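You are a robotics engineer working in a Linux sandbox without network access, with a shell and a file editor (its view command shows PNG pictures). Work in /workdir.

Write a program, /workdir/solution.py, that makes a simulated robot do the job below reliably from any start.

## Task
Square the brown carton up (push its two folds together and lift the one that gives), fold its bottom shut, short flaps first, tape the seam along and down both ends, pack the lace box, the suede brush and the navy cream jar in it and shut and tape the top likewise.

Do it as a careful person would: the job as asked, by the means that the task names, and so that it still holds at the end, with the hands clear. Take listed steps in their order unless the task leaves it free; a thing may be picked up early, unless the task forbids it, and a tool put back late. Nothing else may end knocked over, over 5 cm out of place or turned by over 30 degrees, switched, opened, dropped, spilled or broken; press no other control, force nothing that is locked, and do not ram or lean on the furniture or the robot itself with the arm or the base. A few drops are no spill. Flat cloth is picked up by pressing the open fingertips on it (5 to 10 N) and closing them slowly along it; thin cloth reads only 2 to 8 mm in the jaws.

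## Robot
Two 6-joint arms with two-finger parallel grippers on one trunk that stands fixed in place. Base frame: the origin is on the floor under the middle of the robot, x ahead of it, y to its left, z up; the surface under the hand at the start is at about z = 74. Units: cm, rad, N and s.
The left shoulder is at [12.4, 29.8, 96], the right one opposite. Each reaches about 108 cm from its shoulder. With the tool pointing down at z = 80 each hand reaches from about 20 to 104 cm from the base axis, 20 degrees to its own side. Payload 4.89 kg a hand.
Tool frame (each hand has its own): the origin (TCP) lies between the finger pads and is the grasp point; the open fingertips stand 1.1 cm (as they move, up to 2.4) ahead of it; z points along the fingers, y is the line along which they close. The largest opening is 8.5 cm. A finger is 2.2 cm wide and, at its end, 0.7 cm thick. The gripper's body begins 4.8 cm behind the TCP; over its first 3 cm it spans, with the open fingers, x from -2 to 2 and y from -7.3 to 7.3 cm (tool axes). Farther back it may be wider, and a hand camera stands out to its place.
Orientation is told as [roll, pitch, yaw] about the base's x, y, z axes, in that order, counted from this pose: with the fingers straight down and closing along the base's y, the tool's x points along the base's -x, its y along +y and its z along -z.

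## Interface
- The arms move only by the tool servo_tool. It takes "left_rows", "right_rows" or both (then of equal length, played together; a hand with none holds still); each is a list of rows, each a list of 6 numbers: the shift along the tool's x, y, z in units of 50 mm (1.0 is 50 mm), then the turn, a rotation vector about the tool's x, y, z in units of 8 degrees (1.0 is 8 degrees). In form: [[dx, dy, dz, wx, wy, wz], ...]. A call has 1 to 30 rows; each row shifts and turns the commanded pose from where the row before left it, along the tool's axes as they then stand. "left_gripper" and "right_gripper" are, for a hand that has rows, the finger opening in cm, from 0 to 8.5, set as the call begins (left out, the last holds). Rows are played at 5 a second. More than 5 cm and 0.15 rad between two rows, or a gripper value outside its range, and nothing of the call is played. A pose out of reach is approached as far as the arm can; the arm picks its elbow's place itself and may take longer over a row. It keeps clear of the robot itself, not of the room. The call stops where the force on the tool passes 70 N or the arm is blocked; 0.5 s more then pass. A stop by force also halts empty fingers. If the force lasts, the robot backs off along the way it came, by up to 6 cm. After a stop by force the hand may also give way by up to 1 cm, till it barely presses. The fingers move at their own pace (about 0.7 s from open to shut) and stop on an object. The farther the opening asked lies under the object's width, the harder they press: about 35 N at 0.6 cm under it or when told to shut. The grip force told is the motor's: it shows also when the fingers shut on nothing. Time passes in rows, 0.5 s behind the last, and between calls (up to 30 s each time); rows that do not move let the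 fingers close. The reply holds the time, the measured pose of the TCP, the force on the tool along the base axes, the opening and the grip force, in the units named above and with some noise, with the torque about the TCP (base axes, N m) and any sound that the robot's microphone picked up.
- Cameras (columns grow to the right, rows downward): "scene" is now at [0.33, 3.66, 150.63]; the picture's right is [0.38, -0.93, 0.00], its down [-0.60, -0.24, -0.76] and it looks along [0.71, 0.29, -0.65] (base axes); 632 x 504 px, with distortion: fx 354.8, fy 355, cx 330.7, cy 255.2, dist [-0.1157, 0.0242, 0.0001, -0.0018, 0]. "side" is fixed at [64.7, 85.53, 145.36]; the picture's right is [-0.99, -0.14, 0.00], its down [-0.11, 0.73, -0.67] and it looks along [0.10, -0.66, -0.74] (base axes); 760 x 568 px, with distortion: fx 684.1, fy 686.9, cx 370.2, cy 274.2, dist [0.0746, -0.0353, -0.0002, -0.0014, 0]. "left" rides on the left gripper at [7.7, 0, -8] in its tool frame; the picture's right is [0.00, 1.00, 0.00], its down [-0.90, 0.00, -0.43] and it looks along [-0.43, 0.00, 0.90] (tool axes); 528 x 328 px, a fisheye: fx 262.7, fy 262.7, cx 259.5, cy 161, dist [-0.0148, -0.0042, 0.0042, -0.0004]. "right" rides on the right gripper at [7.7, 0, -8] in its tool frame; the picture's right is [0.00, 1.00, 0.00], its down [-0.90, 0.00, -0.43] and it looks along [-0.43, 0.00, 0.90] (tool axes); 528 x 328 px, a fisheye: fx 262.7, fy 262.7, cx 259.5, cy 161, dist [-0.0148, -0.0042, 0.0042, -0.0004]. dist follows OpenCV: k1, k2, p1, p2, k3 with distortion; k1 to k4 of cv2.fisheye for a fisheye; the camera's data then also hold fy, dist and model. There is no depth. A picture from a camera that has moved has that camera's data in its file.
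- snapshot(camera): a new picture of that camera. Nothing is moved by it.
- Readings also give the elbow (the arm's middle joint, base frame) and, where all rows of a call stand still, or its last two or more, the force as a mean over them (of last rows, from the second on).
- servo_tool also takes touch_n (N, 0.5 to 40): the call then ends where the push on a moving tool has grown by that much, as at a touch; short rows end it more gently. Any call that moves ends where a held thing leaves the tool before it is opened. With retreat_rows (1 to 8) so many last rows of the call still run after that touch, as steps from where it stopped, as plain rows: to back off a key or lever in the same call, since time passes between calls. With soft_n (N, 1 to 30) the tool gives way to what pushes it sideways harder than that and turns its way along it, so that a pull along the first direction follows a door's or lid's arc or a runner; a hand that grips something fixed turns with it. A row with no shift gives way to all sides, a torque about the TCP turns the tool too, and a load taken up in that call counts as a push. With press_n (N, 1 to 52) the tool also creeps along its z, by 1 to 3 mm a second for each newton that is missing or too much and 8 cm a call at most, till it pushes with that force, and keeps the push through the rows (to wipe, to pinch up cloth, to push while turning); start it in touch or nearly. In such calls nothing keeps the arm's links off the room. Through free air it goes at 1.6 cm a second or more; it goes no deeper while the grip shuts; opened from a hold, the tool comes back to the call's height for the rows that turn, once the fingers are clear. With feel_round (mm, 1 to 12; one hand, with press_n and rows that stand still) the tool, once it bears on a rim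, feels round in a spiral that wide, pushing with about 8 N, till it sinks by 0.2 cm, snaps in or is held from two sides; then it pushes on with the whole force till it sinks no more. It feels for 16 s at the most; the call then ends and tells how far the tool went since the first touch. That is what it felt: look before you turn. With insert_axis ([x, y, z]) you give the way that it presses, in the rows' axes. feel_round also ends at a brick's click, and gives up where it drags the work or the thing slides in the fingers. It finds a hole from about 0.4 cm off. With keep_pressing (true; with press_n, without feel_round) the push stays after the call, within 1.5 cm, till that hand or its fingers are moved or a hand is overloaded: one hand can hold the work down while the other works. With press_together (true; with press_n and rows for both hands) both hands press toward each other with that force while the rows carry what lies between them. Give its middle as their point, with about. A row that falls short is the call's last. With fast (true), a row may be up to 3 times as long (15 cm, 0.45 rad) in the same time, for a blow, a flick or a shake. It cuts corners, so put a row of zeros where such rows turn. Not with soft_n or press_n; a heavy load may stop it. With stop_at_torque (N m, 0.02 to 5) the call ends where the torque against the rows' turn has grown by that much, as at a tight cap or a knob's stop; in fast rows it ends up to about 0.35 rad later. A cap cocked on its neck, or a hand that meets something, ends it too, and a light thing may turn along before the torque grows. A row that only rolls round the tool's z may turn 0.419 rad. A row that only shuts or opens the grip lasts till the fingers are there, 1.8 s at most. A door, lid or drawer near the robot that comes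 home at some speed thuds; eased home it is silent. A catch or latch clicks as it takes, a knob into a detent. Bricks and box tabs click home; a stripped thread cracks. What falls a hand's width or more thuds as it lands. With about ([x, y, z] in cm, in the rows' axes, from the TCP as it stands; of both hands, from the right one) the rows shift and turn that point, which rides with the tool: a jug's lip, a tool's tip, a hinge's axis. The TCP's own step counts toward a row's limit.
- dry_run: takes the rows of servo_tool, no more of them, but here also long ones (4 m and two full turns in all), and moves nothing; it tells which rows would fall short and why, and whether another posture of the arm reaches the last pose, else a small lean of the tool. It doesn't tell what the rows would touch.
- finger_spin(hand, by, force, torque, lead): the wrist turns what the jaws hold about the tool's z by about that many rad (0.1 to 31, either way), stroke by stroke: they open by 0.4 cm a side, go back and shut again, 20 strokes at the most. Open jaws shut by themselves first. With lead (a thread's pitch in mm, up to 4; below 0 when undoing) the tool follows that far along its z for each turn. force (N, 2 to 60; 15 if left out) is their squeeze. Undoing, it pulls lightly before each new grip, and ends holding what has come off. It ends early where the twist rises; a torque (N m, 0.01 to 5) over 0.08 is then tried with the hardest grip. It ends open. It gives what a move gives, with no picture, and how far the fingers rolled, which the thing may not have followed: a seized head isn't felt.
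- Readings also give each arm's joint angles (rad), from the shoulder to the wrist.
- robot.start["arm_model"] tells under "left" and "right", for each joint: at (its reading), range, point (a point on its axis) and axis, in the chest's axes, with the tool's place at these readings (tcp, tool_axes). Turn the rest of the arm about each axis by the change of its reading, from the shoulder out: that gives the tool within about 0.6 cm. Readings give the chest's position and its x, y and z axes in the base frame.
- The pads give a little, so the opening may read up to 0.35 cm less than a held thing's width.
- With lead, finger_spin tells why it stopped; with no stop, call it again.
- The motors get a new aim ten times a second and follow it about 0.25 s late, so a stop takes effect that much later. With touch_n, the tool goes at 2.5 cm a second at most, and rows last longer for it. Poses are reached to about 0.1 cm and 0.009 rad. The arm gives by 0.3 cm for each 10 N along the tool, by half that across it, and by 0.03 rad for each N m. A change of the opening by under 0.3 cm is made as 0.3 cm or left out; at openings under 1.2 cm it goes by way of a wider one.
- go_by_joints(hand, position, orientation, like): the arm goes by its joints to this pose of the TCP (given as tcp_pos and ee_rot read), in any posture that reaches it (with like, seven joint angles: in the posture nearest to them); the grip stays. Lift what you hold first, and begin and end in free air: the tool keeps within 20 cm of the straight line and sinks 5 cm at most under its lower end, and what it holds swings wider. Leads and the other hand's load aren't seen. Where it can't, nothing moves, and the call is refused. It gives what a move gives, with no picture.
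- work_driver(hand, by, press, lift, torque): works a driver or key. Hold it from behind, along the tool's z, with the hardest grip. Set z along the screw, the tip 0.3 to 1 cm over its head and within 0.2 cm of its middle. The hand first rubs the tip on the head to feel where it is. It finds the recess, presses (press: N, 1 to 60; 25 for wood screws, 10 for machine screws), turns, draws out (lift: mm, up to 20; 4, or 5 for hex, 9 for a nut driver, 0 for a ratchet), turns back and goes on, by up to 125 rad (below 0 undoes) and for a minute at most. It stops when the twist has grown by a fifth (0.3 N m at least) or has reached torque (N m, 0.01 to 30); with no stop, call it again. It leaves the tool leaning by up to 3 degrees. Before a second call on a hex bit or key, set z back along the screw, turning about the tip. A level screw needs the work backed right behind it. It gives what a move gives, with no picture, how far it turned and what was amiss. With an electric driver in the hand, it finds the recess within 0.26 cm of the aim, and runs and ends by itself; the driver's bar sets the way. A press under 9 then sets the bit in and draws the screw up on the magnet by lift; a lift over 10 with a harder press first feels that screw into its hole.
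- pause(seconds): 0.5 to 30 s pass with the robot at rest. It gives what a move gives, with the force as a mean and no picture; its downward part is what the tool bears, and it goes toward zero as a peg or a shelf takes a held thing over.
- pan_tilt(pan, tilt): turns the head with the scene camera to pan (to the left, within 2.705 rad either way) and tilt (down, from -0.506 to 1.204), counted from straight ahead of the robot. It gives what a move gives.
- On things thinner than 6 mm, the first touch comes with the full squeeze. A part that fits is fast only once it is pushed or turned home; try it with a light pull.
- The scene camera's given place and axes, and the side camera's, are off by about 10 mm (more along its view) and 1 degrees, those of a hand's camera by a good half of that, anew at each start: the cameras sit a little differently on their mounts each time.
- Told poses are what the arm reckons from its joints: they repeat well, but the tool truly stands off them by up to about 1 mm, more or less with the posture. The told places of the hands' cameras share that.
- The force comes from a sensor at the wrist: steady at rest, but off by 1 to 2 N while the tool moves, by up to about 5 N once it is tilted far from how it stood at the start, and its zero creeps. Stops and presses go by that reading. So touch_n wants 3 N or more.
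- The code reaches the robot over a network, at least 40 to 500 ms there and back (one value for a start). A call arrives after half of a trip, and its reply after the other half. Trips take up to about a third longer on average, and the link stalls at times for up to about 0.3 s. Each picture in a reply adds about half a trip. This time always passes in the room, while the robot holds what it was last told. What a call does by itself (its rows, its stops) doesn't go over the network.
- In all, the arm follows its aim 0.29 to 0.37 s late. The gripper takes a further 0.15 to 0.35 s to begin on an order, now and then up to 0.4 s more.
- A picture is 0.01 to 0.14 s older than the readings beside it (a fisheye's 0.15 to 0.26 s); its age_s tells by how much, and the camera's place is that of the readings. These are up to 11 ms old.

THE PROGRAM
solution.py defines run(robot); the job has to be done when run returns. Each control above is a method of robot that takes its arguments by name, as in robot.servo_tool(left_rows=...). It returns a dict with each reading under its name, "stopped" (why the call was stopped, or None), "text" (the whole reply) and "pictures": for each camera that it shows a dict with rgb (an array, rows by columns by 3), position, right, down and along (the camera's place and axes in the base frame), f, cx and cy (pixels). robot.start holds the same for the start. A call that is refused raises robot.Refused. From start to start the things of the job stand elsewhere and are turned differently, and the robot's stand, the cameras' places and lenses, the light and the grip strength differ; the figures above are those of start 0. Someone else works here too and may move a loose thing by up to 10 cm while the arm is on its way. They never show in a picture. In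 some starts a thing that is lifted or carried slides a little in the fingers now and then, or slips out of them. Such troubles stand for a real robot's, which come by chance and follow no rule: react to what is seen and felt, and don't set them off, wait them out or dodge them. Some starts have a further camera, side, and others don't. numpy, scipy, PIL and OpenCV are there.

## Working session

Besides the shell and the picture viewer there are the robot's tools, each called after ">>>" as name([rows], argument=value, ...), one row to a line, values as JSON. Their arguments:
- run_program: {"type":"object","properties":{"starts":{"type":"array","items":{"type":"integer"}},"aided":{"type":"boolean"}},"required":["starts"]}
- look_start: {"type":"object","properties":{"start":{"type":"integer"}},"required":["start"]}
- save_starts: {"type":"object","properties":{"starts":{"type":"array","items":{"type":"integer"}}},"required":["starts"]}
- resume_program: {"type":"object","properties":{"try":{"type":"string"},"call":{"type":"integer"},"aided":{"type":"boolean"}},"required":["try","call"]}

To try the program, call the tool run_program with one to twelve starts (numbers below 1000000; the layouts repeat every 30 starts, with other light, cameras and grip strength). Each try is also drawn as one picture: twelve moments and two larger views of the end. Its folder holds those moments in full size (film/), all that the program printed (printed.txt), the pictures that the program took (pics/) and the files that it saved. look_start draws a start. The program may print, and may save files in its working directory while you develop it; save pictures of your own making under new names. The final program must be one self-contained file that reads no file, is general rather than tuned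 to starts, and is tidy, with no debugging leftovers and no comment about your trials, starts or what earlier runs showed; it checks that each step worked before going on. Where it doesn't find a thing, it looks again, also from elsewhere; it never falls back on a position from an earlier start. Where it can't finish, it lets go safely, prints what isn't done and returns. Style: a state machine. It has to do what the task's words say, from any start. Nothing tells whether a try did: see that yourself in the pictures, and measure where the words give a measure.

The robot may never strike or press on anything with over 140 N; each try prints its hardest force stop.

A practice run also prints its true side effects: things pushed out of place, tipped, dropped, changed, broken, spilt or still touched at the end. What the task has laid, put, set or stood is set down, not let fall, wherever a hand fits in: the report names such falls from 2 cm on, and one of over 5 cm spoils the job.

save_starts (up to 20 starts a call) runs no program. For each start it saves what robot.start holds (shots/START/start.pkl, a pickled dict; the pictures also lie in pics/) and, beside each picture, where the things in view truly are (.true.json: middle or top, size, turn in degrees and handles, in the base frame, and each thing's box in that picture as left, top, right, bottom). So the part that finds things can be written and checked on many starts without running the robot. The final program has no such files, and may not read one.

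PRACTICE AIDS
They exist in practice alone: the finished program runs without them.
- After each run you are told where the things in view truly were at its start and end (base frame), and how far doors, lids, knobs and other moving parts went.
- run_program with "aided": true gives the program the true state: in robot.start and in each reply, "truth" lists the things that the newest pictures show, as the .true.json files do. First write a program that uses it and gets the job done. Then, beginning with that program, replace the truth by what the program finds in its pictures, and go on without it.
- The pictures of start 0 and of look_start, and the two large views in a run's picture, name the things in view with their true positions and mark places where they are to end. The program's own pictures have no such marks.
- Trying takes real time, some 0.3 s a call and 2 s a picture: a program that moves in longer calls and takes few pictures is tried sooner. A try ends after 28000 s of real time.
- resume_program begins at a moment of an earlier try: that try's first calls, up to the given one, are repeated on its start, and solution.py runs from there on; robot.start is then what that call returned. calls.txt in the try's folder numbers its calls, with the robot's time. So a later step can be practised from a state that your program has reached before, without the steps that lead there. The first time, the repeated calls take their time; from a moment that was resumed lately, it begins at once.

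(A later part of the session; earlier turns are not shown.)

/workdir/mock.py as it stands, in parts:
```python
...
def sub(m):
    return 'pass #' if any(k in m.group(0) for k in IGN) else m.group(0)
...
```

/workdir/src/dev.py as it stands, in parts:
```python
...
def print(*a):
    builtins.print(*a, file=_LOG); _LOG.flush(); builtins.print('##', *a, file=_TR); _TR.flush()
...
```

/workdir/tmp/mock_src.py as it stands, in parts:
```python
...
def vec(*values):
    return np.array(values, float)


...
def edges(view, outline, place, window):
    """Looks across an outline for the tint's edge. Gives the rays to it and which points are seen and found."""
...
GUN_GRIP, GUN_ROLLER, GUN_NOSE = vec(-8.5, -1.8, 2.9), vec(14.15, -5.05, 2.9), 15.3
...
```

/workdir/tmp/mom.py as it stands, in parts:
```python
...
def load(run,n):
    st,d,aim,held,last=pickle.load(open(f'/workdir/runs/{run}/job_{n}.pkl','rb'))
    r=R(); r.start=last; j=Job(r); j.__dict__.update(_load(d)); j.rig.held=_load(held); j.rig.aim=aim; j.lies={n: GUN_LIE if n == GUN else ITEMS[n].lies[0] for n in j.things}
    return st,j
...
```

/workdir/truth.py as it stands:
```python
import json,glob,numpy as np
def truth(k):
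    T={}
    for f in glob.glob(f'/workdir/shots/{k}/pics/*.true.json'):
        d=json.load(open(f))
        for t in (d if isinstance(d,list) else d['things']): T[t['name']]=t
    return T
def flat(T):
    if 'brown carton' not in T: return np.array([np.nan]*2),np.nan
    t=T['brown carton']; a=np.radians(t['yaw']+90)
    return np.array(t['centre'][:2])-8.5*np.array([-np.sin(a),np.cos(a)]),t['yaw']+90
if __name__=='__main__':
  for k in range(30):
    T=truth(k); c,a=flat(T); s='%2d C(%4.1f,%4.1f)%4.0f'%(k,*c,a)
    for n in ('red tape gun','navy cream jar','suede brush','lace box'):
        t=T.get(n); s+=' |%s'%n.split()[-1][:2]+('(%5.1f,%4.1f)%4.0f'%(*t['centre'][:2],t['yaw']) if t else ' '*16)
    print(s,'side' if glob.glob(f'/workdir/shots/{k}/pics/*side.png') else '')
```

```bash
cd /workdir && sed -n 850,1095p src/e_job.py
```

```text
    def carry_gun(self):
        """Carries the gun to its place as it lies. Tells whether there is a way."""
        gun, home, side = self.things[GUN], self.gun_home, self.gun_side()
        for spin in (0, 180):
            if self.can_carry(gun, side, spin) and self.can_carry(home, side, spin):
                self.take_handle('left', on_handle(gun, side, spin))
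                self.rig.move(left=shifted(self.rig.aim['left'], 0, 0, 10), step=1.5)
                self.put('left', on_handle(home, side, spin), 5, 10, math.inf)
                self.things[GUN] = home
                return True
        return False

    def landings(self):
        """Free places that the gun can be carried from, first those near by and well on the table."""
        gun = self.things[GUN]
        spots = [gun._replace(x=self.edge + x, y=y, yaw=yaw)
                 for yaw in (0, 25, -25) for x in range(4, 29, 6) for y in range(-12, 67, 3)]
        spots = [spot for spot in spots
                 if self.onto_table(spot) > 4 and self.gun_gaps(spot).min() > 0.5 and self.can_carry(spot, 1, 0)]
        return sorted([self.gun_home] + spots, key=lambda spot: (
            math.dist(spot[:2], gun[:2]) + abs(spot.yaw) / 5 - 5 * min(self.onto_table(spot), 22)
            - 15 * (spot is self.gun_home)))

    def swing_gun(self):
        """Lifts the gun till it hangs by the end of its handle, and lays it down right side up if it can."""
        rig, gun, side, spots = self.rig, self.things[GUN], self.gun_side(), self.landings()
        for tilt, hand, spin, back in itertools.product((15, 0, 30, -15, -30), SIDE, (0, 180), (0, 8, 16)):
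            grip, turn_over = by_the_end(gun, side, spin, tilt), side < 0 <= tilt
            inward = unit((SHOULDER * (1, SIDE[hand], 1) - grip[0]) * (1, 1, 0))
            up = [grip, shifted(grip, 0, 0, 8), shifted(grip, *(back * inward + 30 * EZ))]
            for spot in spots if self.clear_way(hand, up) else ():
                down = [by_the_end(spot, 1 if turn_over else side, spin + 180 * turn_over, 45, angle)
                        for angle in range(80, -1, -10)]
                places, axes, _ = links(hand, np.linspace(*joints(hand, [up[-1], shifted(down[0], 0, 0, 3)], None), 30))
                across, hanging = list(zip(places, axes)), places - 20 * EZ
                swings_free = min(block.distance(hanging).min() for block in self.around(GUN)) > 4
                if swings_free and self.clear_way(hand, across + down):
                    self.take_handle(hand, grip)
                    if turn_over:  # a light squeeze lets it swing right down
                        rig.grip(hand, rig.opening(hand) - 0.35)
                    rig.move(**{hand: up[1:]}, step=2, rest=2)
                    rig.grip(hand, 0)
                    self.lay_gun(hand, across + down, spot)
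                    return True
        return False

    def topple_gun(self):
        """Tips the gun over by its roll where it stands on its edge. Tells whether there is a way."""
        rig, gun = self.rig, self.things[GUN]
        for tilt, hand, side, spin in itertools.product((0, 20, -20, 40, -40), SIDE, (1, -1), (0, 180)):
            turns = [rot(EX, -side * angle) for angle in range(0, 51, 10)]
            tips = [(gun.at(*vec(3.5, 2.7 * side, 0) + turn @ vec(0, -2.7 * side, 8.3)),
                     rot(EZ, gun.yaw) @ turn @ rot(EY, tilt) @ rot(EZ, spin) @ DOWN) for turn in turns]
            above, away = backed(tips[0], 7), backed(tips[-1], 7)
            landing = Block(*gun.at(0, 8 * side)[:2], gun.yaw, *GUN_LIE.size)
            room = self.onto_table(landing) > 6 and all(part.gap(self.carton) > 0 for part in gun_blocks(landing))
            if room and self.clear_way(hand, [above, *tips, away], 8.5):
                self.park(OTHER[hand])
                rig.travel(hand, above, 8.5)
                if rig.move(**{hand: tips[0]}, step=0.5, touch_n=10):
                    raise Trouble('the fingers meet something beside the roll of tape')
                rig.grip(hand, 5.6)
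                rig.move(**{hand: tips[1:]}, step=1)
                self.things[GUN] = landing
                rig.move(**{hand: away}, step=1, grip={hand: 8.5})
                return True
        return False

    def inspect(self):
        """Checks that the flaps stay shut and that the strip lies along the seam and down both ends."""
        self.release_flaps()
        carton = self.sight_carton(self.end + ' shut')
        views = [self.view]
        for hand, side in SIDE.items():
            views.append(self.look(hand, carton.at(0, 9 * side, carton.height), 27, 90 * side + carton.yaw, 42))
            self.park(hand)
        top = carton.height
        parts = [('seam', views, [carton.at(x, y, top) for x in (-0.9, 0.9) for y in np.arange(-11.5, 11.6, 0.5)])]
        parts += [(hand + ' end', [view], [carton.at(0, 12.3 * side, top - down) for down in np.arange(0.5, 3.6, 0.25)])
                  for (hand, side), view in zip(SIDE.items(), views[1:])]
        for part, sights, points in parts:
            orange = [np.prod(view.sample(view.likeness('orange'), np.array(points)), axis=0) for view in sights]
            if np.mean(np.max(orange, axis=0) > 0.35) < 0.85:
                raise Trouble(f'there is no tape on the {part}', 'long_flaps')
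        self.done |= {f'fold the {self.end} shut', f'tape the {self.end}'}
        return 'lay_over' if self.end == 'bottom' else 'finish'

    # ------------------------------------------------------------ packing

    def slot(self, name):
        x, y, _ = self.carton.at(*ITEMS[name].slot)
        return self.things[name]._replace(x=x, y=y, yaw=self.carton.yaw)

    def crowds(self, name, other):
        """Whether an item takes up the slot of another or the room that the fingers need there."""
        if name == other:
            return False
        block, slot = self.things[name], self.slot(other)
        return block.gap(slot) < -1.5 or not self.grasps(slot, ['left'], [ITEMS[other].tilt], [block], -0.3)

    def in_the_way(self, name):
        """Whether an item in the carton hinders a short flap or an item that is still to be packed."""
        block, carton = self.things[name], self.carton
        if block.length < 5:
            block = block._replace(yaw=carton.yaw)
        across = np.abs((block.corners() - carton[:2]) @ rot(EZ, carton.yaw)[:2, 1]).max()
        swing = math.sqrt(FLAP ** 2 - (self.rim() - 1.2 - block.height) ** 2)
        return across + swing > 11.8 or any(self.crowds(name, other) for other in ITEMS if other not in self.packed)

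    def set_in(self, name, grasp):
        self.packed.discard(name)
        self.pick(name, grasp)
        slot, item = self.slot(name), ITEMS[name]
        pose = on_item(slot, item.spin, item.tilt, self.base(slot))
        self.put('left', pose, self.rig.held['left'].width + 1.1, self.headroom(slot))
        self.things[name] = slot
        self.packed.add(name)
        self.rig.grip('left', 8.5)

    def rearrange(self, name, grasps):
        """Moves an item that has fallen into the carton toward its slot, or else leaves it there."""
        self.visits[name] += 1
        hopeful = self.visits[name] <= MOST_REPACKS
        if hopeful and grasps:
            self.set_in(name, grasps[0])
        elif not (hopeful and self.in_the_way(name) and (self.relocate(name) or self.pull(name))):
            print(f'pack: the {name} stays as it lies in the carton')
            self.packed.add(name)
            self.settled.add(name)

    def set_carton_aside(self):
        """Sets the open carton as far to the right as there is room. Tells whether it has moved."""
        carton, blocks = self.carton, self.obstacles('carton', *self.contents())
        for y, x in itertools.product(self.station[1] - np.arange(26, 5, -2), (self.station[0], self.edge + 4)):
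            trail = [carton._replace(x=a, y=b) for a, b in np.linspace(carton[:2], (x, y), 3)]
            way = [at_ends(step.at(z=self.rim() / 2), 0, 90, gap) for step in trail for gap in (0, 5)]
            free = all(step.gap(block) > min(1, carton.gap(block) - 0.1) for step in trail for block in blocks)
            if free and y < carton.y - 4 and all(
                    self.rig.clearances(hand, [[poses[hand] for poses in way]], 6, blocks, 0)[0] > 0 for hand in SIDE):
                self.move_carton('top open', x, y)
                return True
        return False

    def bring_near(self, name):
        """Does something toward being able to take an item that lies beyond the reach of the packing hand."""
        if self.relocate(name) or self.pull(name) or self.set_carton_aside():
            return
        if name in self.postponed:
            raise Trouble(f'there is no way to take the {name}')
        self.postponed.add(name)

    def pack(self):
        """Sees how the things in the carton lie, and sets the next item down in its slot."""
        self.park('right')
        carton = self.sight_carton('top open')
        for name in self.contents():
            if not (self.recognise(name, [self.view], carton) or name in self.packed):
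                self.find(name)
        waiting = [name for name in ITEMS
                   if name not in self.settled and (name not in self.packed or self.in_the_way(name))]
        if not waiting:
            return 'short_flaps'
        name = min(waiting, key=lambda name: (name in self.postponed, any(self.crowds(other, name) for other in ITEMS)))
        block = self.find(name)
        grasps = self.packing_grasps(name, block)
        if not self.ready_to_pack() and (self.inside(block) or self.well_placed(name, block)):
            self.move_carton('top open', *self.station)
        elif self.inside(block):
            self.rearrange(name, grasps)
        elif self.ready_to_pack() and grasps:
            self.set_in(name, grasps[0])
        else:
            self.bring_near(name)
        return 'pack'

    def finish(self):
        """Lets go of everything and takes both hands away."""
        self.release_flaps()
        for hand in SIDE:
            if self.rig.held[hand]:
                self.put_back(hand)
            self.park(hand)

    # ------------------------------------------------------------ when something goes wrong

    def draw_back(self, hand):
        """Lifts a hand off the things on the table."""
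        rig = self.rig
        rig.sync(hand)
        things = self.obstacles()[len(self.furniture):]
        for _ in range(8 if things else 0):
            steps = [shifted(rig.aim[hand], -back, 0, up) for back, up in ((0, 3), (2, 2), (3, 0))]
            steps = [step for step in steps if reachable(hand, [step], 0)]
            if not steps or rig.clearance(hand, joints(hand, [rig.aim[hand]], None), rig.balls(hand), things)[0] > 1.5:
                break
            rig.move(**{hand: steps[0]}, step=1.5)

    def recover(self):
        """Takes the hands clear, but for one that holds the flaps, and puts back what they still hold."""
        rig = self.rig
        for hand in filter(rig.lost, SIDE):
            name, rig.held[hand] = rig.held[hand].name, None
            x, y, _ = rig.pose(hand)[0] + (12 * (name == GUN), 0, 0)
            self.things[name] = self.things[name]._replace(x=x, y=y)
            self.fallen |= {GUN, *ITEMS} if name == GUN else {name}
        for hand in ['left'] if self.holding_flaps else SIDE:
            self.draw_back(hand)
        for hand in SIDE:
            if rig.held[hand]:
                self.put_back(hand)
        if not self.holding_flaps:
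            try:
                self.park('right')
            except Trouble:
                self.park('left')
                self.park('right')


STEPS = ['square the carton up', 'fold the bottom shut', 'tape the bottom', *('pack the ' + name for name in ITEMS),
         'fold the top shut', 'tape the top']
AFTER_TROUBLE = {'align': 'review', 'gather': 'review', 'tape': 'take_gun'}
MOST_TROUBLES, MOST_VISITS, MOST_REPACKS = 8, 24, 5


def work(job, state):
    """Runs the states, with a recovery after each trouble, till the job is done or has to be given up."""
    troubles, troubled = Counter(), False
    while state:
        job.visits[state] += 1
        try:
            if troubled:
                job.recover()
            troubled, state = False, getattr(job, state)()
        except (Trouble, ValueError) as trouble:  # a ValueError comes from a fit that has nothing to go by
            print(f'{state}: {trouble}')
            troubles[state] += 1
            troubled, state = True, getattr(trouble, 'then', None) or AFTER_TROUBLE.get(state, state)
        if state and (troubles[state] >= MOST_TROUBLES or job.visits[state] >= MOST_VISITS):
            state = None if state == 'finish' else 'finish'
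    done = job.done | {'pack the ' + name for name in job.packed}
    missing = [step for step in STEPS if step not in done]
    print('Not done: ' + ', '.join(missing) if missing else 'All done.')


def run(robot):
    work(Job(robot), 'survey')
```

```bash
cd /workdir && tail -60 solution.py; grep -n "GUN_GRIP" src/*.py mock.py; cat ed.py
```

```text
    if isinstance(v, list): return [_load(x) for x in v]
    return v
class _Stop(Exception): pass
def run(robot):
    resumed = bool(CFG['try']) and robot.start['clock'] > 0
    spy = Spy(robot, CFG['call'] if resumed else 0)
    state = 'survey'
    if resumed:
        state, d, aim, load, last = pickle.load(open('/workdir/runs/%s/job_%d.pkl' % (CFG['try'], CFG['call']), 'rb'))
        spy.start = spy.last = last
    job = Job(spy)
    if resumed:
        job.__dict__.update(_load(d)); job.lies = {n: GUN_LIE if n == GUN else ITEMS[n].lies[0] for n in job.things}; job.rig.held = _load(load); job.rig.aim = aim; state = CFG.get('state') or state
    if resumed and job.mat is None: job.mat = job.furniture[0].y + job.furniture[0].width / 2 - 56
    for name in STATES:
        def wrapped(fn=getattr(job, name), name=name):
            _dump(job, name, spy); spy.state = name
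            print('[%d t%.0f cpu%.0f] %s' % (spy.n, spy.last.get('clock', 0), time.process_time(), name), job.stance, _f(job.carton[:3]) if job.carton else '', spy.brief())
            if name + ':' + job.end == CFG.get('stop') or name == CFG.get('stop'): raise _Stop
            return fn()
        setattr(job, name, wrapped)
    try:
        work(job, state)
    except _Stop:
        pass
    except Exception:
        print(traceback.format_exc())
    print('[%d t%.0f] end' % (spy.n, spy.last.get('clock', 0)), spy.brief())

# ---- practice: how the gun sags
PACE = [3.0, 0.14]
def _travel(self, hand, goal, opening=None):
    self.sync(hand)
    widest = max(self.opening(hand), opening or 0)
    tcp, axes, _ = links(hand, self.route(hand, goal, self.balls(hand, widest)))
    step, rate = PACE if self.held[hand] else (4.5, 0.14)
    turns = Rotation.from_matrix(axes[1:] @ axes[:-1].transpose(0, 2, 1)).magnitude()
    effort = np.r_[0, np.cumsum(np.maximum(np.linalg.norm(np.diff(tcp, axis=0), axis=1) / step, turns / rate))]
    keep = [0]
    for index in range(1, len(effort) - 1):
        if effort[index + 1] - effort[keep[-1]] > 1:
            keep.append(index)
    path = [(tcp[index], axes[index]) for index in keep[1:]] + [goal]
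    self.move(**{hand: path}, step=4.8, turn=8.3, rest=1, grip=None if opening is None else {hand: opening})
    self.sync(hand)
Rig.travel = _travel
def work(job, state):
    rig = job.rig
    def sag():
        job.watch_gun(); sh, tu = job.gun_slide
        return '(%.1f,%.1f,%.1f)' % (sh[0], sh[2], np.degrees(np.arctan2(tu[0, 2], tu[0, 0])))
    job.sight_carton('bottom shut')
    for gx, pace in VARIANTS:
        GUN_GRIP[0] = gx; PACE[:] = pace
        job.grasp_gun(job.find(GUN)); a = sag(); job.gun_slide = np.zeros(3), np.eye(3)
        rig.robot.pause(seconds=6); b = sag(); job.gun_slide = np.zeros(3), np.eye(3)
        rig.travel('left', job.with_gun(12, 8, 55, 7)); c = sag()
        job.put_back('left'); sh, tu = job.gun_slide
        print(gx, pace, 'lifted', a, 'waited', b, 'there', c, 'back %.1f' % np.degrees(np.arctan2(tu[0, 2], tu[0, 0])), rig.reply['clock'], _f(job.things[GUN][:3]))
VARIANTS = [(-8.5, (3.0, .14)), (-8.5, (1.6, .07)), (-7.5, (3.0, .14)), (-6.5, (3.0, .14))] * 3
src/d_things.py:75:GUN_GRIP, GUN_ROLLER, GUN_NOSE = vec(-8.5, -1.8, 2.9), vec(14.15, -5.05, 2.9), 15.3
src/d_things.py:87:    return (points[:, :3] - GUN_GRIP) @ GUN_TOOL
src/e_job.py:665:            pose = self.despite_slide((gun.at(*pivot) + axes @ (GUN_GRIP - pivot), axes @ GUN_TOOL))
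src/e_job.py:673:        pose = self.on_gun(gun, GUN_GRIP)
src/e_job.py:719:        return self.despite_slide((roller - axes @ (GUN_ROLLER - GUN_GRIP), axes @ GUN_TOOL))
A,B,C,D,J=('/workdir/src/'+n+'.py' for n in ('a_geometry','b_robot','c_vision','d_things','e_job'))
def sub(f,a,b):
    s=open(f).read(); assert s.count(a)==1,(f,a,s.count(a)); open(f,'w').write(s.replace(a,b))
def between(f,a,b,new):
    s=open(f).read(); assert s.count(a)==1,(f,a,s.count(a)); i=s.index(a); j=s.index(b,i) if b else len(s); open(f,'w').write(s[:i]+new+s[j:])
```

```bash
cd /workdir && cat mock.py; cat tmp/sl.py; ls runs | tail -30; nproc
```

```text
# kinematic mock: python3 mock.py [layouts] [stop state]
import sys,re,time,traceback,pickle
src=''.join(open(f'/workdir/src/{f}.py').read() for f in ('a_geometry','b_robot','c_vision','d_things','e_job'))
IGN=['not between','has not opened','not in the fingers','no longer where','no tape comes','meets something on its way','no tape on']
def sub(m):
    return 'pass #' if any(k in m.group(0) for k in IGN) else m.group(0)
src=re.sub(r"raise Trouble\(.*",sub,src).replace('while squeeze() < 8 and','while False and').replace('if squeeze() < 8:','if False:')
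open('/workdir/tmp/mock_src.py','w').write(src)
exec(compile(src,'/workdir/tmp/mock_src.py','exec'))
np.set_printoptions(precision=1,suppress=True,linewidth=170)
import truth as TR
class Mock:
    class Refused(Exception): pass
    def __init__(s):
        s.p={'left':(vec(44.5,46.9,100.7),DOWN),'right':(vec(60,-8,98.6),DOWN)}; s.o=dict(left=8.5,right=8.5); s.start=s.reply(); s.n=0; s.rows=0; s.warn={}
    def reply(s):
        r=dict(text='',stopped=None)
        for h in SIDE:
            r[h+'_tcp_pos']=s.p[h][0]; r[h+'_ee_rot']=Rotation.from_matrix(s.p[h][1]@DOWN.T).as_euler('xyz'); r[h+'_contact_force']=[0,0,0]; r[h+'_opening']=s.o[h]
        return r
    def w(s,what,val):
        who='>'.join('%s:%d'%(f.name,f.lineno) for f in traceback.extract_stack() if 'mock_src' in f.filename and f.name not in('work','play','move'))
        k=(what,s.job.end,who); s.warn[k]=min(s.warn.get(k,99),round(float(val),1))
    def servo_tool(s,**kw):
        s.n+=1; n=max(len(kw.get(h+'_rows',[])) for h in SIDE); s.rows+=n
        for h in SIDE: s.o[h]=kw.get(h+'_gripper',s.o[h])
        for i in range(n):
            for h in SIDE:
                if h+'_rows' in kw:
                    r=np.array(kw[h+'_rows'][i]); p,R=s.p[h]
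                    if np.linalg.norm(r[:3])>1 or np.linalg.norm(r[3:])*8>8.59: s.w('long row',0)
                    s.p[h]=p+R@r[:3]*5,R@Rotation.from_rotvec(r[3:]*8,degrees=True).as_matrix()
                    if not reachable(h,[s.p[h]],0):
                        q=joints(h,[s.p[h]],None)[0]; s.w('reach %s %s'%(h,'spin' if abs(q[5])>3.02 else 'roll' if abs(q[4])>1.37 else 'elbow' if q[2]>2.7 else 'span'),0)
            B={h:arm_balls(h,joints(h,[s.p[h]],None),s.job.rig.balls(h,s.o[h])) for h in SIDE}
            d=(np.linalg.norm(B['left'][0][0][:,None]-B['right'][0][0],axis=-1)-B['left'][1][:,None]-B['right'][1]).min()
            if d<1: s.w('arms',d)
            for h in SIDE:
                if h+'_rows' not in kw: continue
                c,r=B[h][0][0],B[h][1]
                for j,b in enumerate(s.job.furniture):
                    d=(b.distance(c)-r).min()
                    if d<(0.3 if j<4 else 4): s.w('furn%d '%j+h,d)
                for nm,b in s.job.things.items():
                    if nm in [x.name for x in s.job.rig.held.values() if x]: continue
                    d=min((x.distance(c)-r).min() for x in (gun_blocks(b) if nm==GUN else [b]))
                    if d<0.2 and not any(f.name in('pick','put','pull','grasp_gun') for f in traceback.extract_stack()): s.w(nm+' '+h,d)
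                big=r>1.9
                d=(region(s.job.edge,200,-90,90,0).distance(c[big])-r[big]).min()
                if d<0.3 and not s.job.rig.held[h]: s.w('table '+h,d)
                if s.job.carton is not None:
                    d=(s.job.carton.distance(c[r>3])-r[r>3]).min()
                    if d<0.3: s.w('carton '+h,d)
        return s.reply()
class FV:
    def likeness(s,t): return 0
    def sample(s,a,p): return np.ones(len(p)),np.ones(len(p),bool)

class FV0(FV):
    def sample(s,a,p): return np.zeros(len(p)),np.ones(len(p),bool)
def layout(k):
    T=TR.truth(k); c,a=TR.flat(T)
    if np.isnan(a): c,a=(82,28),0
    return T,c,a
def make(k,E,mat=None,gun=None):
    T,c,a=layout(k); m=Mock(); job=m.job=Job(m)
    mat=1 if mat is None else mat
    job.edge=edge=E; job.mat=mat
    job.furniture=surroundings(E,mat)
    job.set_carton('flat',*c,a)
    for n in ITEMS: job.things[n]=Block(*T[n]['centre'][:2],T[n]['yaw'],*ITEMS[n].lies[0].size); job.lies[n]=ITEMS[n].lies[0]
    g=T.get('red tape gun'); job.things[GUN]=Block(*(g['centre'][:2] if g else gun or (E+24,max(58,c[1]+30.5))),g['yaw'] if g else 10,30.7,12.5,5.8)
    job.station=work_place(E,mat); job.lies[GUN]=GUN_LIE; job.latest=FV0()
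    job.picture=lambda h:FV()
    def sight(*st):
        job.look('left',job.carton.at(z=STANCES[st[0]][2]),28+8*(st[0]=='flat'),180,0,job.carton.yaw + vec(-20, 0, 20, 160, 200)); job.view=FV(); return job.carton
    job.sight_carton=sight
    def find(n):
        b=job.things[n]
        if job.inside(b): job.look('left',job.carton.at(z=job.carton.height),21,180,0); return b
        h='right' if b.y<-8 else 'left'
        if not job.holding_flaps: job.park(OTHER[h])
        job.look(h,b.at(-4*(n==GUN),0,b.height),32 if n==GUN else 25,180,0); return b
    job.find=find; job.recognise=lambda *a: False
    return m,job
Rig.lost=lambda s,h:False
import os
SL=float(os.environ.get('SL',0))
def slide(*a): return np.zeros(3),rot(EY,SL+1e-9)
def refine(v,s,p,*a): return Fit(*p,1)
Rig.press=lambda s,h,d,f,r,zero=None: np.zeros(3)
def edge_of(k):
    T=TR.truth(k)
    return T
if __name__=='__main__':
    ks=[int(x) for x in sys.argv[1].split(',')] if sys.argv[1]!='all' else range(30)
    stop=sys.argv[2] if len(sys.argv)>2 else None
    ES=pickle.load(open('/workdir/tmp/edges.pkl','rb'))
    for k in ks:
        E,mat=ES[k]; m,job=make(k,E,mat); t=time.time(); state='align'; seq=[]
        for nm in ('relocate','pull'):
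            def wr(n,*a,f=getattr(job,nm),nm=nm):
                t0=time.time(); r=f(n,*a); seq.append('%s(%s)%s%s[%.0fs]'%(nm[:3],n.split()[-1],'' if r else '-',np.array(job.things[n][:3]) if r else '',time.time()-t0)); return r
            setattr(job,nm,wr)
        try:
            while state and state!=stop and len(seq)<40:
                if state not in('gather',) : seq.append(state[:3])
                state=getattr(job,state)()
        except Trouble as e: seq.append('TROUBLE '+str(e))
        print(k,'E',E,'st',job.station,' '.join(seq),'calls',m.n,'rows',m.rows,'%.0fs'%(time.time()-t))
        for key,v in m.warn.items(): print('     ',*key,v)
import sys,pickle,cv2,numpy as np
exec(''.join(open('/workdir/src/%s.py'%f).read() for f in ('a_geometry','b_robot','c_vision','d_things')))
for run in sys.argv[1:]:
    f=open('/workdir/runs/%s/shots.pkl'%run,'rb'); S=[]
    while True:
        try: S.append(pickle.load(f))
        except EOFError: break
    def view(s):
        p=dict(s['pic']); p['rgb']=cv2.imdecode(p['rgb'],1)
        return View(p,s['hand'],(np.array(s['p'],float),Rotation.from_euler('xyz',s['rot']).as_matrix()@DOWN),s['o'])
    first=None; out=[]; ims=[]
    for s in S:
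        if 'p' not in s: continue
        if s['who'].startswith('grasp_gun') and s['o']<3: first=view(s); out.append('|'); ims.append(cv2.imdecode(s['pic']['rgb'],1)[...,::-1])
        elif 'watch_gun' in s['who']:
            sh,tu=slide(first,view(s),'red',in_hand(GUN_MARKS))
            out.append('%d:(%.1f,%.1f,%.1f)'%(s['n'],sh[0],sh[2],np.degrees(np.arctan2(tu[0,2],tu[0,0])))); ims.append(cv2.imdecode(s['pic']['rgb'],1)[...,::-1])
    print(run,' '.join(out))
068_start28
068_start3
068_start4
068_start6
068_start8
068_start9
069_start28
070_start28
071_start10
072_start10
073_start191
073_start192
073_start193
073_start194
073_start195
073_start196
073_start197
073_start198
073_start199
073_start200
073_start201
073_start202
074_start193
075_start193
076_start14
076_start141
076_start157
076_start187
076_start193
077_start157
2
```

```bash
cd /workdir && (timeout 280 python3 mock.py 0,2,7,13,17,22 > tmp/m_old.txt 2>&1 &) ; sleep 3; cat > tmp/e142.py <<'EOF'
from ed import *
sub(D, "GUN_GRIP, GUN_ROLLER, GUN_NOSE = vec(-8.5, -1.8, 2.9)", "GUN_GRIP, GUN_ROLLER, GUN_NOSE = vec(-6.5, -1.8, 2.9)")
EOF
PYTHONPATH=. python3 tmp/e142.py; timeout 280 python3 mock.py 0,2,7,13,17,22 > tmp/m_new.txt 2>&1; sleep 5; cat tmp/m_old.txt; echo ======; cat tmp/m_new.txt; python3 -c "
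import pickle; print(pickle.load(open('tmp/edges.pkl','rb')))"
```

```text
0 E 58.7 st [69.2 32. ] ali ali rel(jar)[85.2 14.   0. ][1s] rel(box)-[0s] pul(box)[90.2 20.8 95. ][2s] squ squ sta sho lon tak tap ret ins lay set pac pac pac pac sho lon tak tap ret ins fin calls 242 rows 2569 20s
      carton right bottom square:1340 -2.4
      carton right bottom square:1341 -1.7
      carton left bottom short_flaps:1425 -3.5
      carton right bottom short_flaps:1425 -4.2
      carton left bottom short_flaps:1428 -3.5
      carton right bottom short_flaps:1428 -4.2
      carton left bottom short_flaps:1429 -3.2
      carton right bottom short_flaps:1429 -3.8
      carton left bottom long_flaps:1460 -0.6
      carton left bottom long_flaps:1461 -0.8
      carton right bottom long_flaps:1461 -3.6
      carton left top pack:1842>set_in:1786>put:1273 -10.0
      carton left top pack:1842>set_in:1786>put:1277>grip:256 -10.0
      carton left top pack:1842>set_in:1786>put:1278 -8.2
      carton left top short_flaps:1425 -3.5
      carton right top short_flaps:1425 -4.2
      carton left top short_flaps:1428 -3.5
      carton right top short_flaps:1428 -4.2
      carton left top short_flaps:1429 -3.2
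      carton right top short_flaps:1429 -3.8
      carton left top long_flaps:1460 -0.6
      carton left top long_flaps:1461 -0.8
      carton right top long_flaps:1461 -3.6
2 E 63.7 st [74.2 27.7] ali ali rel(jar)[70.7 -2.   0. ][1s] rel(brush)[82.7  0.   0. ][0s] rel(box)-[0s] pul(box)[ 90.2   4.1 -88. ][1s] rel(box)[88.7 10.  90. ][1s] squ squ sta sho lon tak tap ret ins lay set pac pac pac pac sho lon tak tap ret ins fin calls 267 rows 2818 13s
      carton right bottom square:1340 -2.4
      carton right bottom square:1341 -1.7
      carton left bottom short_flaps:1425 -3.5
      carton right bottom short_flaps:1425 -4.2
      carton left bottom short_flaps:1428 -3.5
      carton right bottom short_flaps:1428 -4.2
      carton left bottom short_flaps:1429 -3.2
      carton right bottom short_flaps:1429 -3.8
      carton left bottom long_flaps:1460 -0.6
      carton left bottom long_flaps:1461 -0.8
      carton right bottom long_flaps:1461 -3.6
      carton left top pack:1842>set_in:1786>put:1273 -10.0
      carton left top pack:1842>set_in:1786>put:1277>grip:256 -10.0
      carton left top pack:1842>set_in:1786>put:1278 -8.2
      carton left top short_flaps:1425 -3.5
      carton right top short_flaps:1425 -4.2
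      carton left top short_flaps:1428 -3.5
      carton right top short_flaps:1428 -4.2
      carton left top short_flaps:1429 -3.2
      carton right top short_flaps:1429 -3.8
      carton left top long_flaps:1460 -0.6
      carton left top long_flaps:1461 -0.8
      carton right top long_flaps:1461 -3.6
7 E 68.7 st [79.2 22.4] ali ali rel(jar)[98.2 24.   0. ][1s] rel(brush)[75.7 -6.  60. ][1s] rel(box)-[0s] pul(box)[  95.4    7.5 -177. ][2s] rel(box)[93.7 38.  90. ][3s] squ squ sta sho lon tak tap ret ins lay set pac pac pac pac sho lon tak tap ret ins fin calls 273 rows 3027 27s
      furn2 left bottom gather:1222>relocate:1156>put:1273 0.2
      furn2 left bottom gather:1222>relocate:1156>put:1277>grip:256 0.2
      carton right bottom square:1334 -0.7
      carton right bottom square:1340 -2.4
      carton right bottom square:1341 -1.7
      carton left bottom short_flaps:1425 -3.5
      carton right bottom short_flaps:1425 -4.2
      carton left bottom short_flaps:1428 -3.5
      carton right bottom short_flaps:1428 -4.2
      carton left bottom short_flaps:1429 -3.2
      carton right bottom short_flaps:1429 -3.8
      carton left bottom long_flaps:1460 -0.6
      carton left bottom long_flaps:1461 -0.8
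      carton right bottom long_flaps:1461 -3.6
      carton left top pack:1842>set_in:1786>put:1273 -10.0
      carton left top pack:1842>set_in:1786>put:1277>grip:256 -10.0
      carton left top pack:1842>set_in:1786>put:1278 -8.2
      carton left top short_flaps:1425 -3.5
      carton right top short_flaps:1425 -4.2
      carton left top short_flaps:1428 -3.5
      carton right top short_flaps:1428 -4.2
      carton left top short_flaps:1429 -3.2
      carton right top short_flaps:1429 -3.8
      carton left top long_flaps:1460 -0.6
      carton left top long_flaps:1461 -0.8
      carton right top long_flaps:1461 -3.6
13 E 58.7 st [69.2 32. ] ali ali rel(jar)[74.7  8.   0. ][1s] rel(box)[ 86.7  22.  150. ][1s] squ squ sta sho lon tak tap ret ins lay set pac pac pac pac sho lon tak tap ret ins fin calls 245 rows 2710 28s
      carton right bottom square:1340 -2.4
      carton right bottom square:1341 -1.7
      carton left bottom short_flaps:1425 -3.5
      carton right bottom short_flaps:1425 -4.2
      carton left bottom short_flaps:1428 -3.5
      carton right bottom short_flaps:1428 -4.2
      carton left bottom short_flaps:1429 -3.2
      carton right bottom short_flaps:1429 -3.8
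      carton left bottom long_flaps:1460 -0.6
      carton left bottom long_flaps:1461 -0.8
      carton right bottom long_flaps:1461 -3.6
      carton left top pack:1842>set_in:1786>put:1273 -10.0
      carton left top pack:1842>set_in:1786>put:1277>grip:256 -10.0
      carton left top pack:1842>set_in:1786>put:1278 -8.2
      carton left top short_flaps:1425 -3.5
      carton right top short_flaps:1425 -4.2
      carton left top short_flaps:1428 -3.5
      carton right top short_flaps:1428 -4.2
      carton left top short_flaps:1429 -3.2
      carton right top short_flaps:1429 -3.8
      carton left top long_flaps:1460 -0.6
      carton left top long_flaps:1461 -0.8
      carton right top long_flaps:1461 -3.6
17 E 58.7 st [69.2 32. ] ali rel(jar)-[2s] pul(jar)[  63.8    2.  -115. ][3s] ali ali rel(jar)[85.2 12.   0. ][1s] rel(box)[89.7 20.   0. ][2s] squ squ sta sho lon tak tap ret ins lay set pac pac pac pac sho lon tak tap ret ins fin calls 253 rows 2743 32s
      furn0 left bottom gather:1222>relocate:1155>pick:1257 -1.5
      furn0 left bottom gather:1222>relocate:1156>put:1272>travel:361 -0.7
      carton right bottom square:1340 -2.4
      carton right bottom square:1341 -1.7
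      carton left bottom short_flaps:1425 -3.5
      carton right bottom short_flaps:1425 -4.2
      carton left bottom short_flaps:1428 -3.5
      carton right bottom short_flaps:1428 -4.2
      carton left bottom short_flaps:1429 -3.2
      carton right bottom short_flaps:1429 -3.8
      carton left bottom long_flaps:1460 -0.6
      carton left bottom long_flaps:1461 -0.8
      carton right bottom long_flaps:1461 -3.6
      carton left top pack:1842>set_in:1786>put:1273 -10.0
      carton left top pack:1842>set_in:1786>put:1277>grip:256 -10.0
      carton left top pack:1842>set_in:1786>put:1278 -8.2
      carton left top short_flaps:1425 -3.5
      carton right top short_flaps:1425 -4.2
      carton left top short_flaps:1428 -3.5
      carton right top short_flaps:1428 -4.2
      carton left top short_flaps:1429 -3.2
      carton right top short_flaps:1429 -3.8
      carton left top long_flaps:1460 -0.6
      carton left top long_flaps:1461 -0.8
      carton right top long_flaps:1461 -3.6
22 E 63.7 st [74.2 27.7] ali ali rel(jar)[88.7  4.   0. ][1s] rel(box)[78.2  0.  30. ][0s] rel(brush)-[0s] pul(brush)[93.2 11.7 84. ][2s] rel(brush)[91.7 14.   0. ][1s] squ squ sta sho lon tak tap ret ins lay set pac pac pac pac sho lon tak tap ret ins fin calls 269 rows 2860 16s
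      carton right bottom square:1340 -2.4
      carton right bottom square:1341 -1.7
      carton left bottom short_flaps:1425 -3.5
      carton right bottom short_flaps:1425 -4.2
      carton left bottom short_flaps:1428 -3.5
      carton right bottom short_flaps:1428 -4.2
      carton left bottom short_flaps:1429 -3.2
      carton right bottom short_flaps:1429 -3.8
      carton left bottom long_flaps:1460 -0.6
      carton left bottom long_flaps:1461 -0.8
      carton right bottom long_flaps:1461 -3.6
      carton left top pack:1842>set_in:1786>put:1273 -10.0
      carton left top pack:1842>set_in:1786>put:1277>grip:256 -10.0
      carton left top pack:1842>set_in:1786>put:1278 -8.2
      carton left top short_flaps:1425 -3.5
      carton right top short_flaps:1425 -4.2
      carton left top short_flaps:1428 -3.5
      carton right top short_flaps:1428 -4.2
      carton left top short_flaps:1429 -3.2
      carton right top short_flaps:1429 -3.8
      carton left top long_flaps:1460 -0.6
      carton left top long_flaps:1461 -0.8
      carton right top long_flaps:1461 -3.6
======
0 E 58.7 st [69.2 32. ] ali ali rel(jar)[85.2 14.   0. ][1s] rel(box)-[0s] pul(box)[90.2 20.8 95. ][2s] squ squ sta sho lon tak tap ret ins lay set pac pac pac pac sho lon tak tap ret ins fin calls 242 rows 2575 20s
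      carton right bottom square:1340 -2.4
      carton right bottom square:1341 -1.7
      carton left bottom short_flaps:1425 -3.5
      carton right bottom short_flaps:1425 -4.2
      carton left bottom short_flaps:1428 -3.5
      carton right bottom short_flaps:1428 -4.2
      carton left bottom short_flaps:1429 -3.2
      carton right bottom short_flaps:1429 -3.8
      carton left bottom long_flaps:1460 -0.6
      carton left bottom long_flaps:1461 -0.8
      carton right bottom long_flaps:1461 -3.6
      carton left top pack:1842>set_in:1786>put:1273 -10.0
      carton left top pack:1842>set_in:1786>put:1277>grip:256 -10.0
      carton left top pack:1842>set_in:1786>put:1278 -8.2
      carton left top short_flaps:1425 -3.5
      carton right top short_flaps:1425 -4.2
      carton left top short_flaps:1428 -3.5
      carton right top short_flaps:1428 -4.2
      carton left top short_flaps:1429 -3.2
      carton right top short_flaps:1429 -3.8
      carton left top long_flaps:1460 -0.6
      carton left top long_flaps:1461 -0.8
      carton right top long_flaps:1461 -3.6
      arms top tape:1567 0.2
      arms top tape:1572>roll:1557 0.6
2 E 63.7 st [74.2 27.7] ali ali rel(jar)[70.7 -2.   0. ][1s] rel(brush)[82.7  0.   0. ][0s] rel(box)-[0s] pul(box)[ 90.2   4.1 -88. ][2s] rel(box)[88.7 10.  90. ][1s] squ squ sta sho lon tak tap ret ins lay set pac pac pac pac sho lon tak tap ret ins fin calls 267 rows 2816 14s
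      carton right bottom square:1340 -2.4
      carton right bottom square:1341 -1.7
      carton left bottom short_flaps:1425 -3.5
      carton right bottom short_flaps:1425 -4.2
      carton left bottom short_flaps:1428 -3.5
      carton right bottom short_flaps:1428 -4.2
      carton left bottom short_flaps:1429 -3.2
      carton right bottom short_flaps:1429 -3.8
      carton left bottom long_flaps:1460 -0.6
      carton left bottom long_flaps:1461 -0.8
      carton right bottom long_flaps:1461 -3.6
      carton left top pack:1842>set_in:1786>put:1273 -10.0
      carton left top pack:1842>set_in:1786>put:1277>grip:256 -10.0
      carton left top pack:1842>set_in:1786>put:1278 -8.2
      carton left top short_flaps:1425 -3.5
      carton right top short_flaps:1425 -4.2
      carton left top short_flaps:1428 -3.5
      carton right top short_flaps:1428 -4.2
      carton left top short_flaps:1429 -3.2
      carton right top short_flaps:1429 -3.8
      carton left top long_flaps:1460 -0.6
      carton left top long_flaps:1461 -0.8
      carton right top long_flaps:1461 -3.6
      arms top tape:1567 0.4
      arms top tape:1572>roll:1557 0.7
7 E 68.7 st [79.2 22.4] ali ali rel(jar)[98.2 24.   0. ][2s] rel(brush)[75.7 -6.  60. ][1s] rel(box)-[0s] pul(box)[  95.4    7.5 -177. ][2s] rel(box)[93.7 38.  90. ][3s] squ squ sta sho lon tak tap ret ins lay set pac pac pac pac sho lon tak tap ret ins fin calls 273 rows 3025 27s
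      furn2 left bottom gather:1222>relocate:1156>put:1273 0.2
      furn2 left bottom gather:1222>relocate:1156>put:1277>grip:256 0.2
      carton right bottom square:1334 -0.7
      carton right bottom square:1340 -2.4
      carton right bottom square:1341 -1.7
      carton left bottom short_flaps:1425 -3.5
      carton right bottom short_flaps:1425 -4.2
      carton left bottom short_flaps:1428 -3.5
      carton right bottom short_flaps:1428 -4.2
      carton left bottom short_flaps:1429 -3.2
      carton right bottom short_flaps:1429 -3.8
      carton left bottom long_flaps:1460 -0.6
      carton left bottom long_flaps:1461 -0.8
      carton right bottom long_flaps:1461 -3.6
      carton left top pack:1842>set_in:1786>put:1273 -10.0
      carton left top pack:1842>set_in:1786>put:1277>grip:256 -10.0
      carton left top pack:1842>set_in:1786>put:1278 -8.2
      carton left top short_flaps:1425 -3.5
      carton right top short_flaps:1425 -4.2
      carton left top short_flaps:1428 -3.5
      carton right top short_flaps:1428 -4.2
      carton left top short_flaps:1429 -3.2
      carton right top short_flaps:1429 -3.8
      carton left top long_flaps:1460 -0.6
      carton left top long_flaps:1461 -0.8
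      carton right top long_flaps:1461 -3.6
13 E 58.7 st [69.2 32. ] ali ali rel(jar)[74.7  8.   0. ][1s] rel(box)[ 86.7  22.  150. ][1s] squ squ sta sho lon tak tap ret ins lay set pac pac pac pac sho lon tak tap ret ins fin calls 245 rows 2702 37s
      carton right bottom square:1340 -2.4
      carton right bottom square:1341 -1.7
      carton left bottom short_flaps:1425 -3.5
      carton right bottom short_flaps:1425 -4.2
      carton left bottom short_flaps:1428 -3.5
      carton right bottom short_flaps:1428 -4.2
      carton left bottom short_flaps:1429 -3.2
      carton right bottom short_flaps:1429 -3.8
      carton left bottom long_flaps:1460 -0.6
      carton left bottom long_flaps:1461 -0.8
      carton right bottom long_flaps:1461 -3.6
      carton left top pack:1842>set_in:1786>put:1273 -10.0
      carton left top pack:1842>set_in:1786>put:1277>grip:256 -10.0
      carton left top pack:1842>set_in:1786>put:1278 -8.2
      carton left top short_flaps:1425 -3.5
      carton right top short_flaps:1425 -4.2
      carton left top short_flaps:1428 -3.5
      carton right top short_flaps:1428 -4.2
      carton left top short_flaps:1429 -3.2
      carton right top short_flaps:1429 -3.8
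      carton left top long_flaps:1460 -0.6
      carton left top long_flaps:1461 -0.8
      carton right top long_flaps:1461 -3.6
      arms top tape:1567 0.2
      arms top tape:1572>roll:1557 0.6
17 E 58.7 st [69.2 32. ] ali rel(jar)-[2s] pul(jar)[  63.8    2.  -115. ][3s] ali ali rel(jar)[85.2 12.   0. ][1s] rel(box)[89.7 20.   0. ][2s] squ squ sta sho lon tak tap ret ins lay set pac pac pac pac sho lon tak tap ret ins fin calls 253 rows 2735 28s
      furn0 left bottom gather:1222>relocate:1155>pick:1257 -1.5
      furn0 left bottom gather:1222>relocate:1156>put:1272>travel:361 -0.7
      carton right bottom square:1340 -2.4
      carton right bottom square:1341 -1.7
      carton left bottom short_flaps:1425 -3.5
      carton right bottom short_flaps:1425 -4.2
      carton left bottom short_flaps:1428 -3.5
      carton right bottom short_flaps:1428 -4.2
      carton left bottom short_flaps:1429 -3.2
      carton right bottom short_flaps:1429 -3.8
      carton left bottom long_flaps:1460 -0.6
      carton left bottom long_flaps:1461 -0.8
      carton right bottom long_flaps:1461 -3.6
      carton left top pack:1842>set_in:1786>put:1273 -10.0
      carton left top pack:1842>set_in:1786>put:1277>grip:256 -10.0
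      carton left top pack:1842>set_in:1786>put:1278 -8.2
      carton left top short_flaps:1425 -3.5
      carton right top short_flaps:1425 -4.2
      carton left top short_flaps:1428 -3.5
      carton right top short_flaps:1428 -4.2
      carton left top short_flaps:1429 -3.2
      carton right top short_flaps:1429 -3.8
      carton left top long_flaps:1460 -0.6
      carton left top long_flaps:1461 -0.8
      carton right top long_flaps:1461 -3.6
      arms top tape:1567 0.2
      arms top tape:1572>roll:1557 0.6
22 E 63.7 st [74.2 27.7] ali ali rel(jar)[88.7  4.   0. ][1s] rel(box)[78.2  0.  30. ][1s] rel(brush)-[0s] pul(brush)[93.2 11.7 84. ][2s] rel(brush)[91.7 14.   0. ][1s] squ squ sta sho lon tak tap ret ins lay set pac pac pac pac sho lon tak tap ret ins fin calls 269 rows 2855 18s
      carton right bottom square:1340 -2.4
      carton right bottom square:1341 -1.7
      carton left bottom short_flaps:1425 -3.5
      carton right bottom short_flaps:1425 -4.2
      carton left bottom short_flaps:1428 -3.5
      carton right bottom short_flaps:1428 -4.2
      carton left bottom short_flaps:1429 -3.2
      carton right bottom short_flaps:1429 -3.8
      carton left bottom long_flaps:1460 -0.6
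      carton left bottom long_flaps:1461 -0.8
      carton right bottom long_flaps:1461 -3.6
      carton left top pack:1842>set_in:1786>put:1273 -10.0
      carton left top pack:1842>set_in:1786>put:1277>grip:256 -10.0
      carton left top pack:1842>set_in:1786>put:1278 -8.2
      carton left top short_flaps:1425 -3.5
      carton right top short_flaps:1425 -4.2
      carton left top short_flaps:1428 -3.5
      carton right top short_flaps:1428 -4.2
      carton left top short_flaps:1429 -3.2
      carton right top short_flaps:1429 -3.8
      carton left top long_flaps:1460 -0.6
      carton left top long_flaps:1461 -0.8
      carton right top long_flaps:1461 -3.6
      arms top tape:1567 0.4
      arms top tape:1572>roll:1557 0.7
{0: (58.7, 1.0), 1: (63.7, -4.0), 2: (63.7, -4.0), 3: (63.7, -4), 4: (63.7, -4), 5: (63.7, -4.0), 6: (58.7, -4.0), 7: (68.7, -4), 8: (63.7, -4.0), 9: (68.7, -4), 10: (63.7, -4.0), 11: (58.7, 1.0), 12: (63.7, 1.0), 13: (58.7, 6.0), 14: (58.7, 1.0), 15: (58.7, -4), 16: (63.7, -4.0), 17: (58.7, 1.0), 18: (63.7, -4.0), 19: (63.7, -4), 20: (63.7, -4.0), 21: (58.7, 1.1), 22: (63.7, -4.0), 23: (58.7, 1.0), 24: (58.7, -4.0), 25: (63.7, -4), 26: (58.7, -4.0), 27: (63.7, -4.0), 28: (58.7, -4.0), 29: (63.7, -4.0)}
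```

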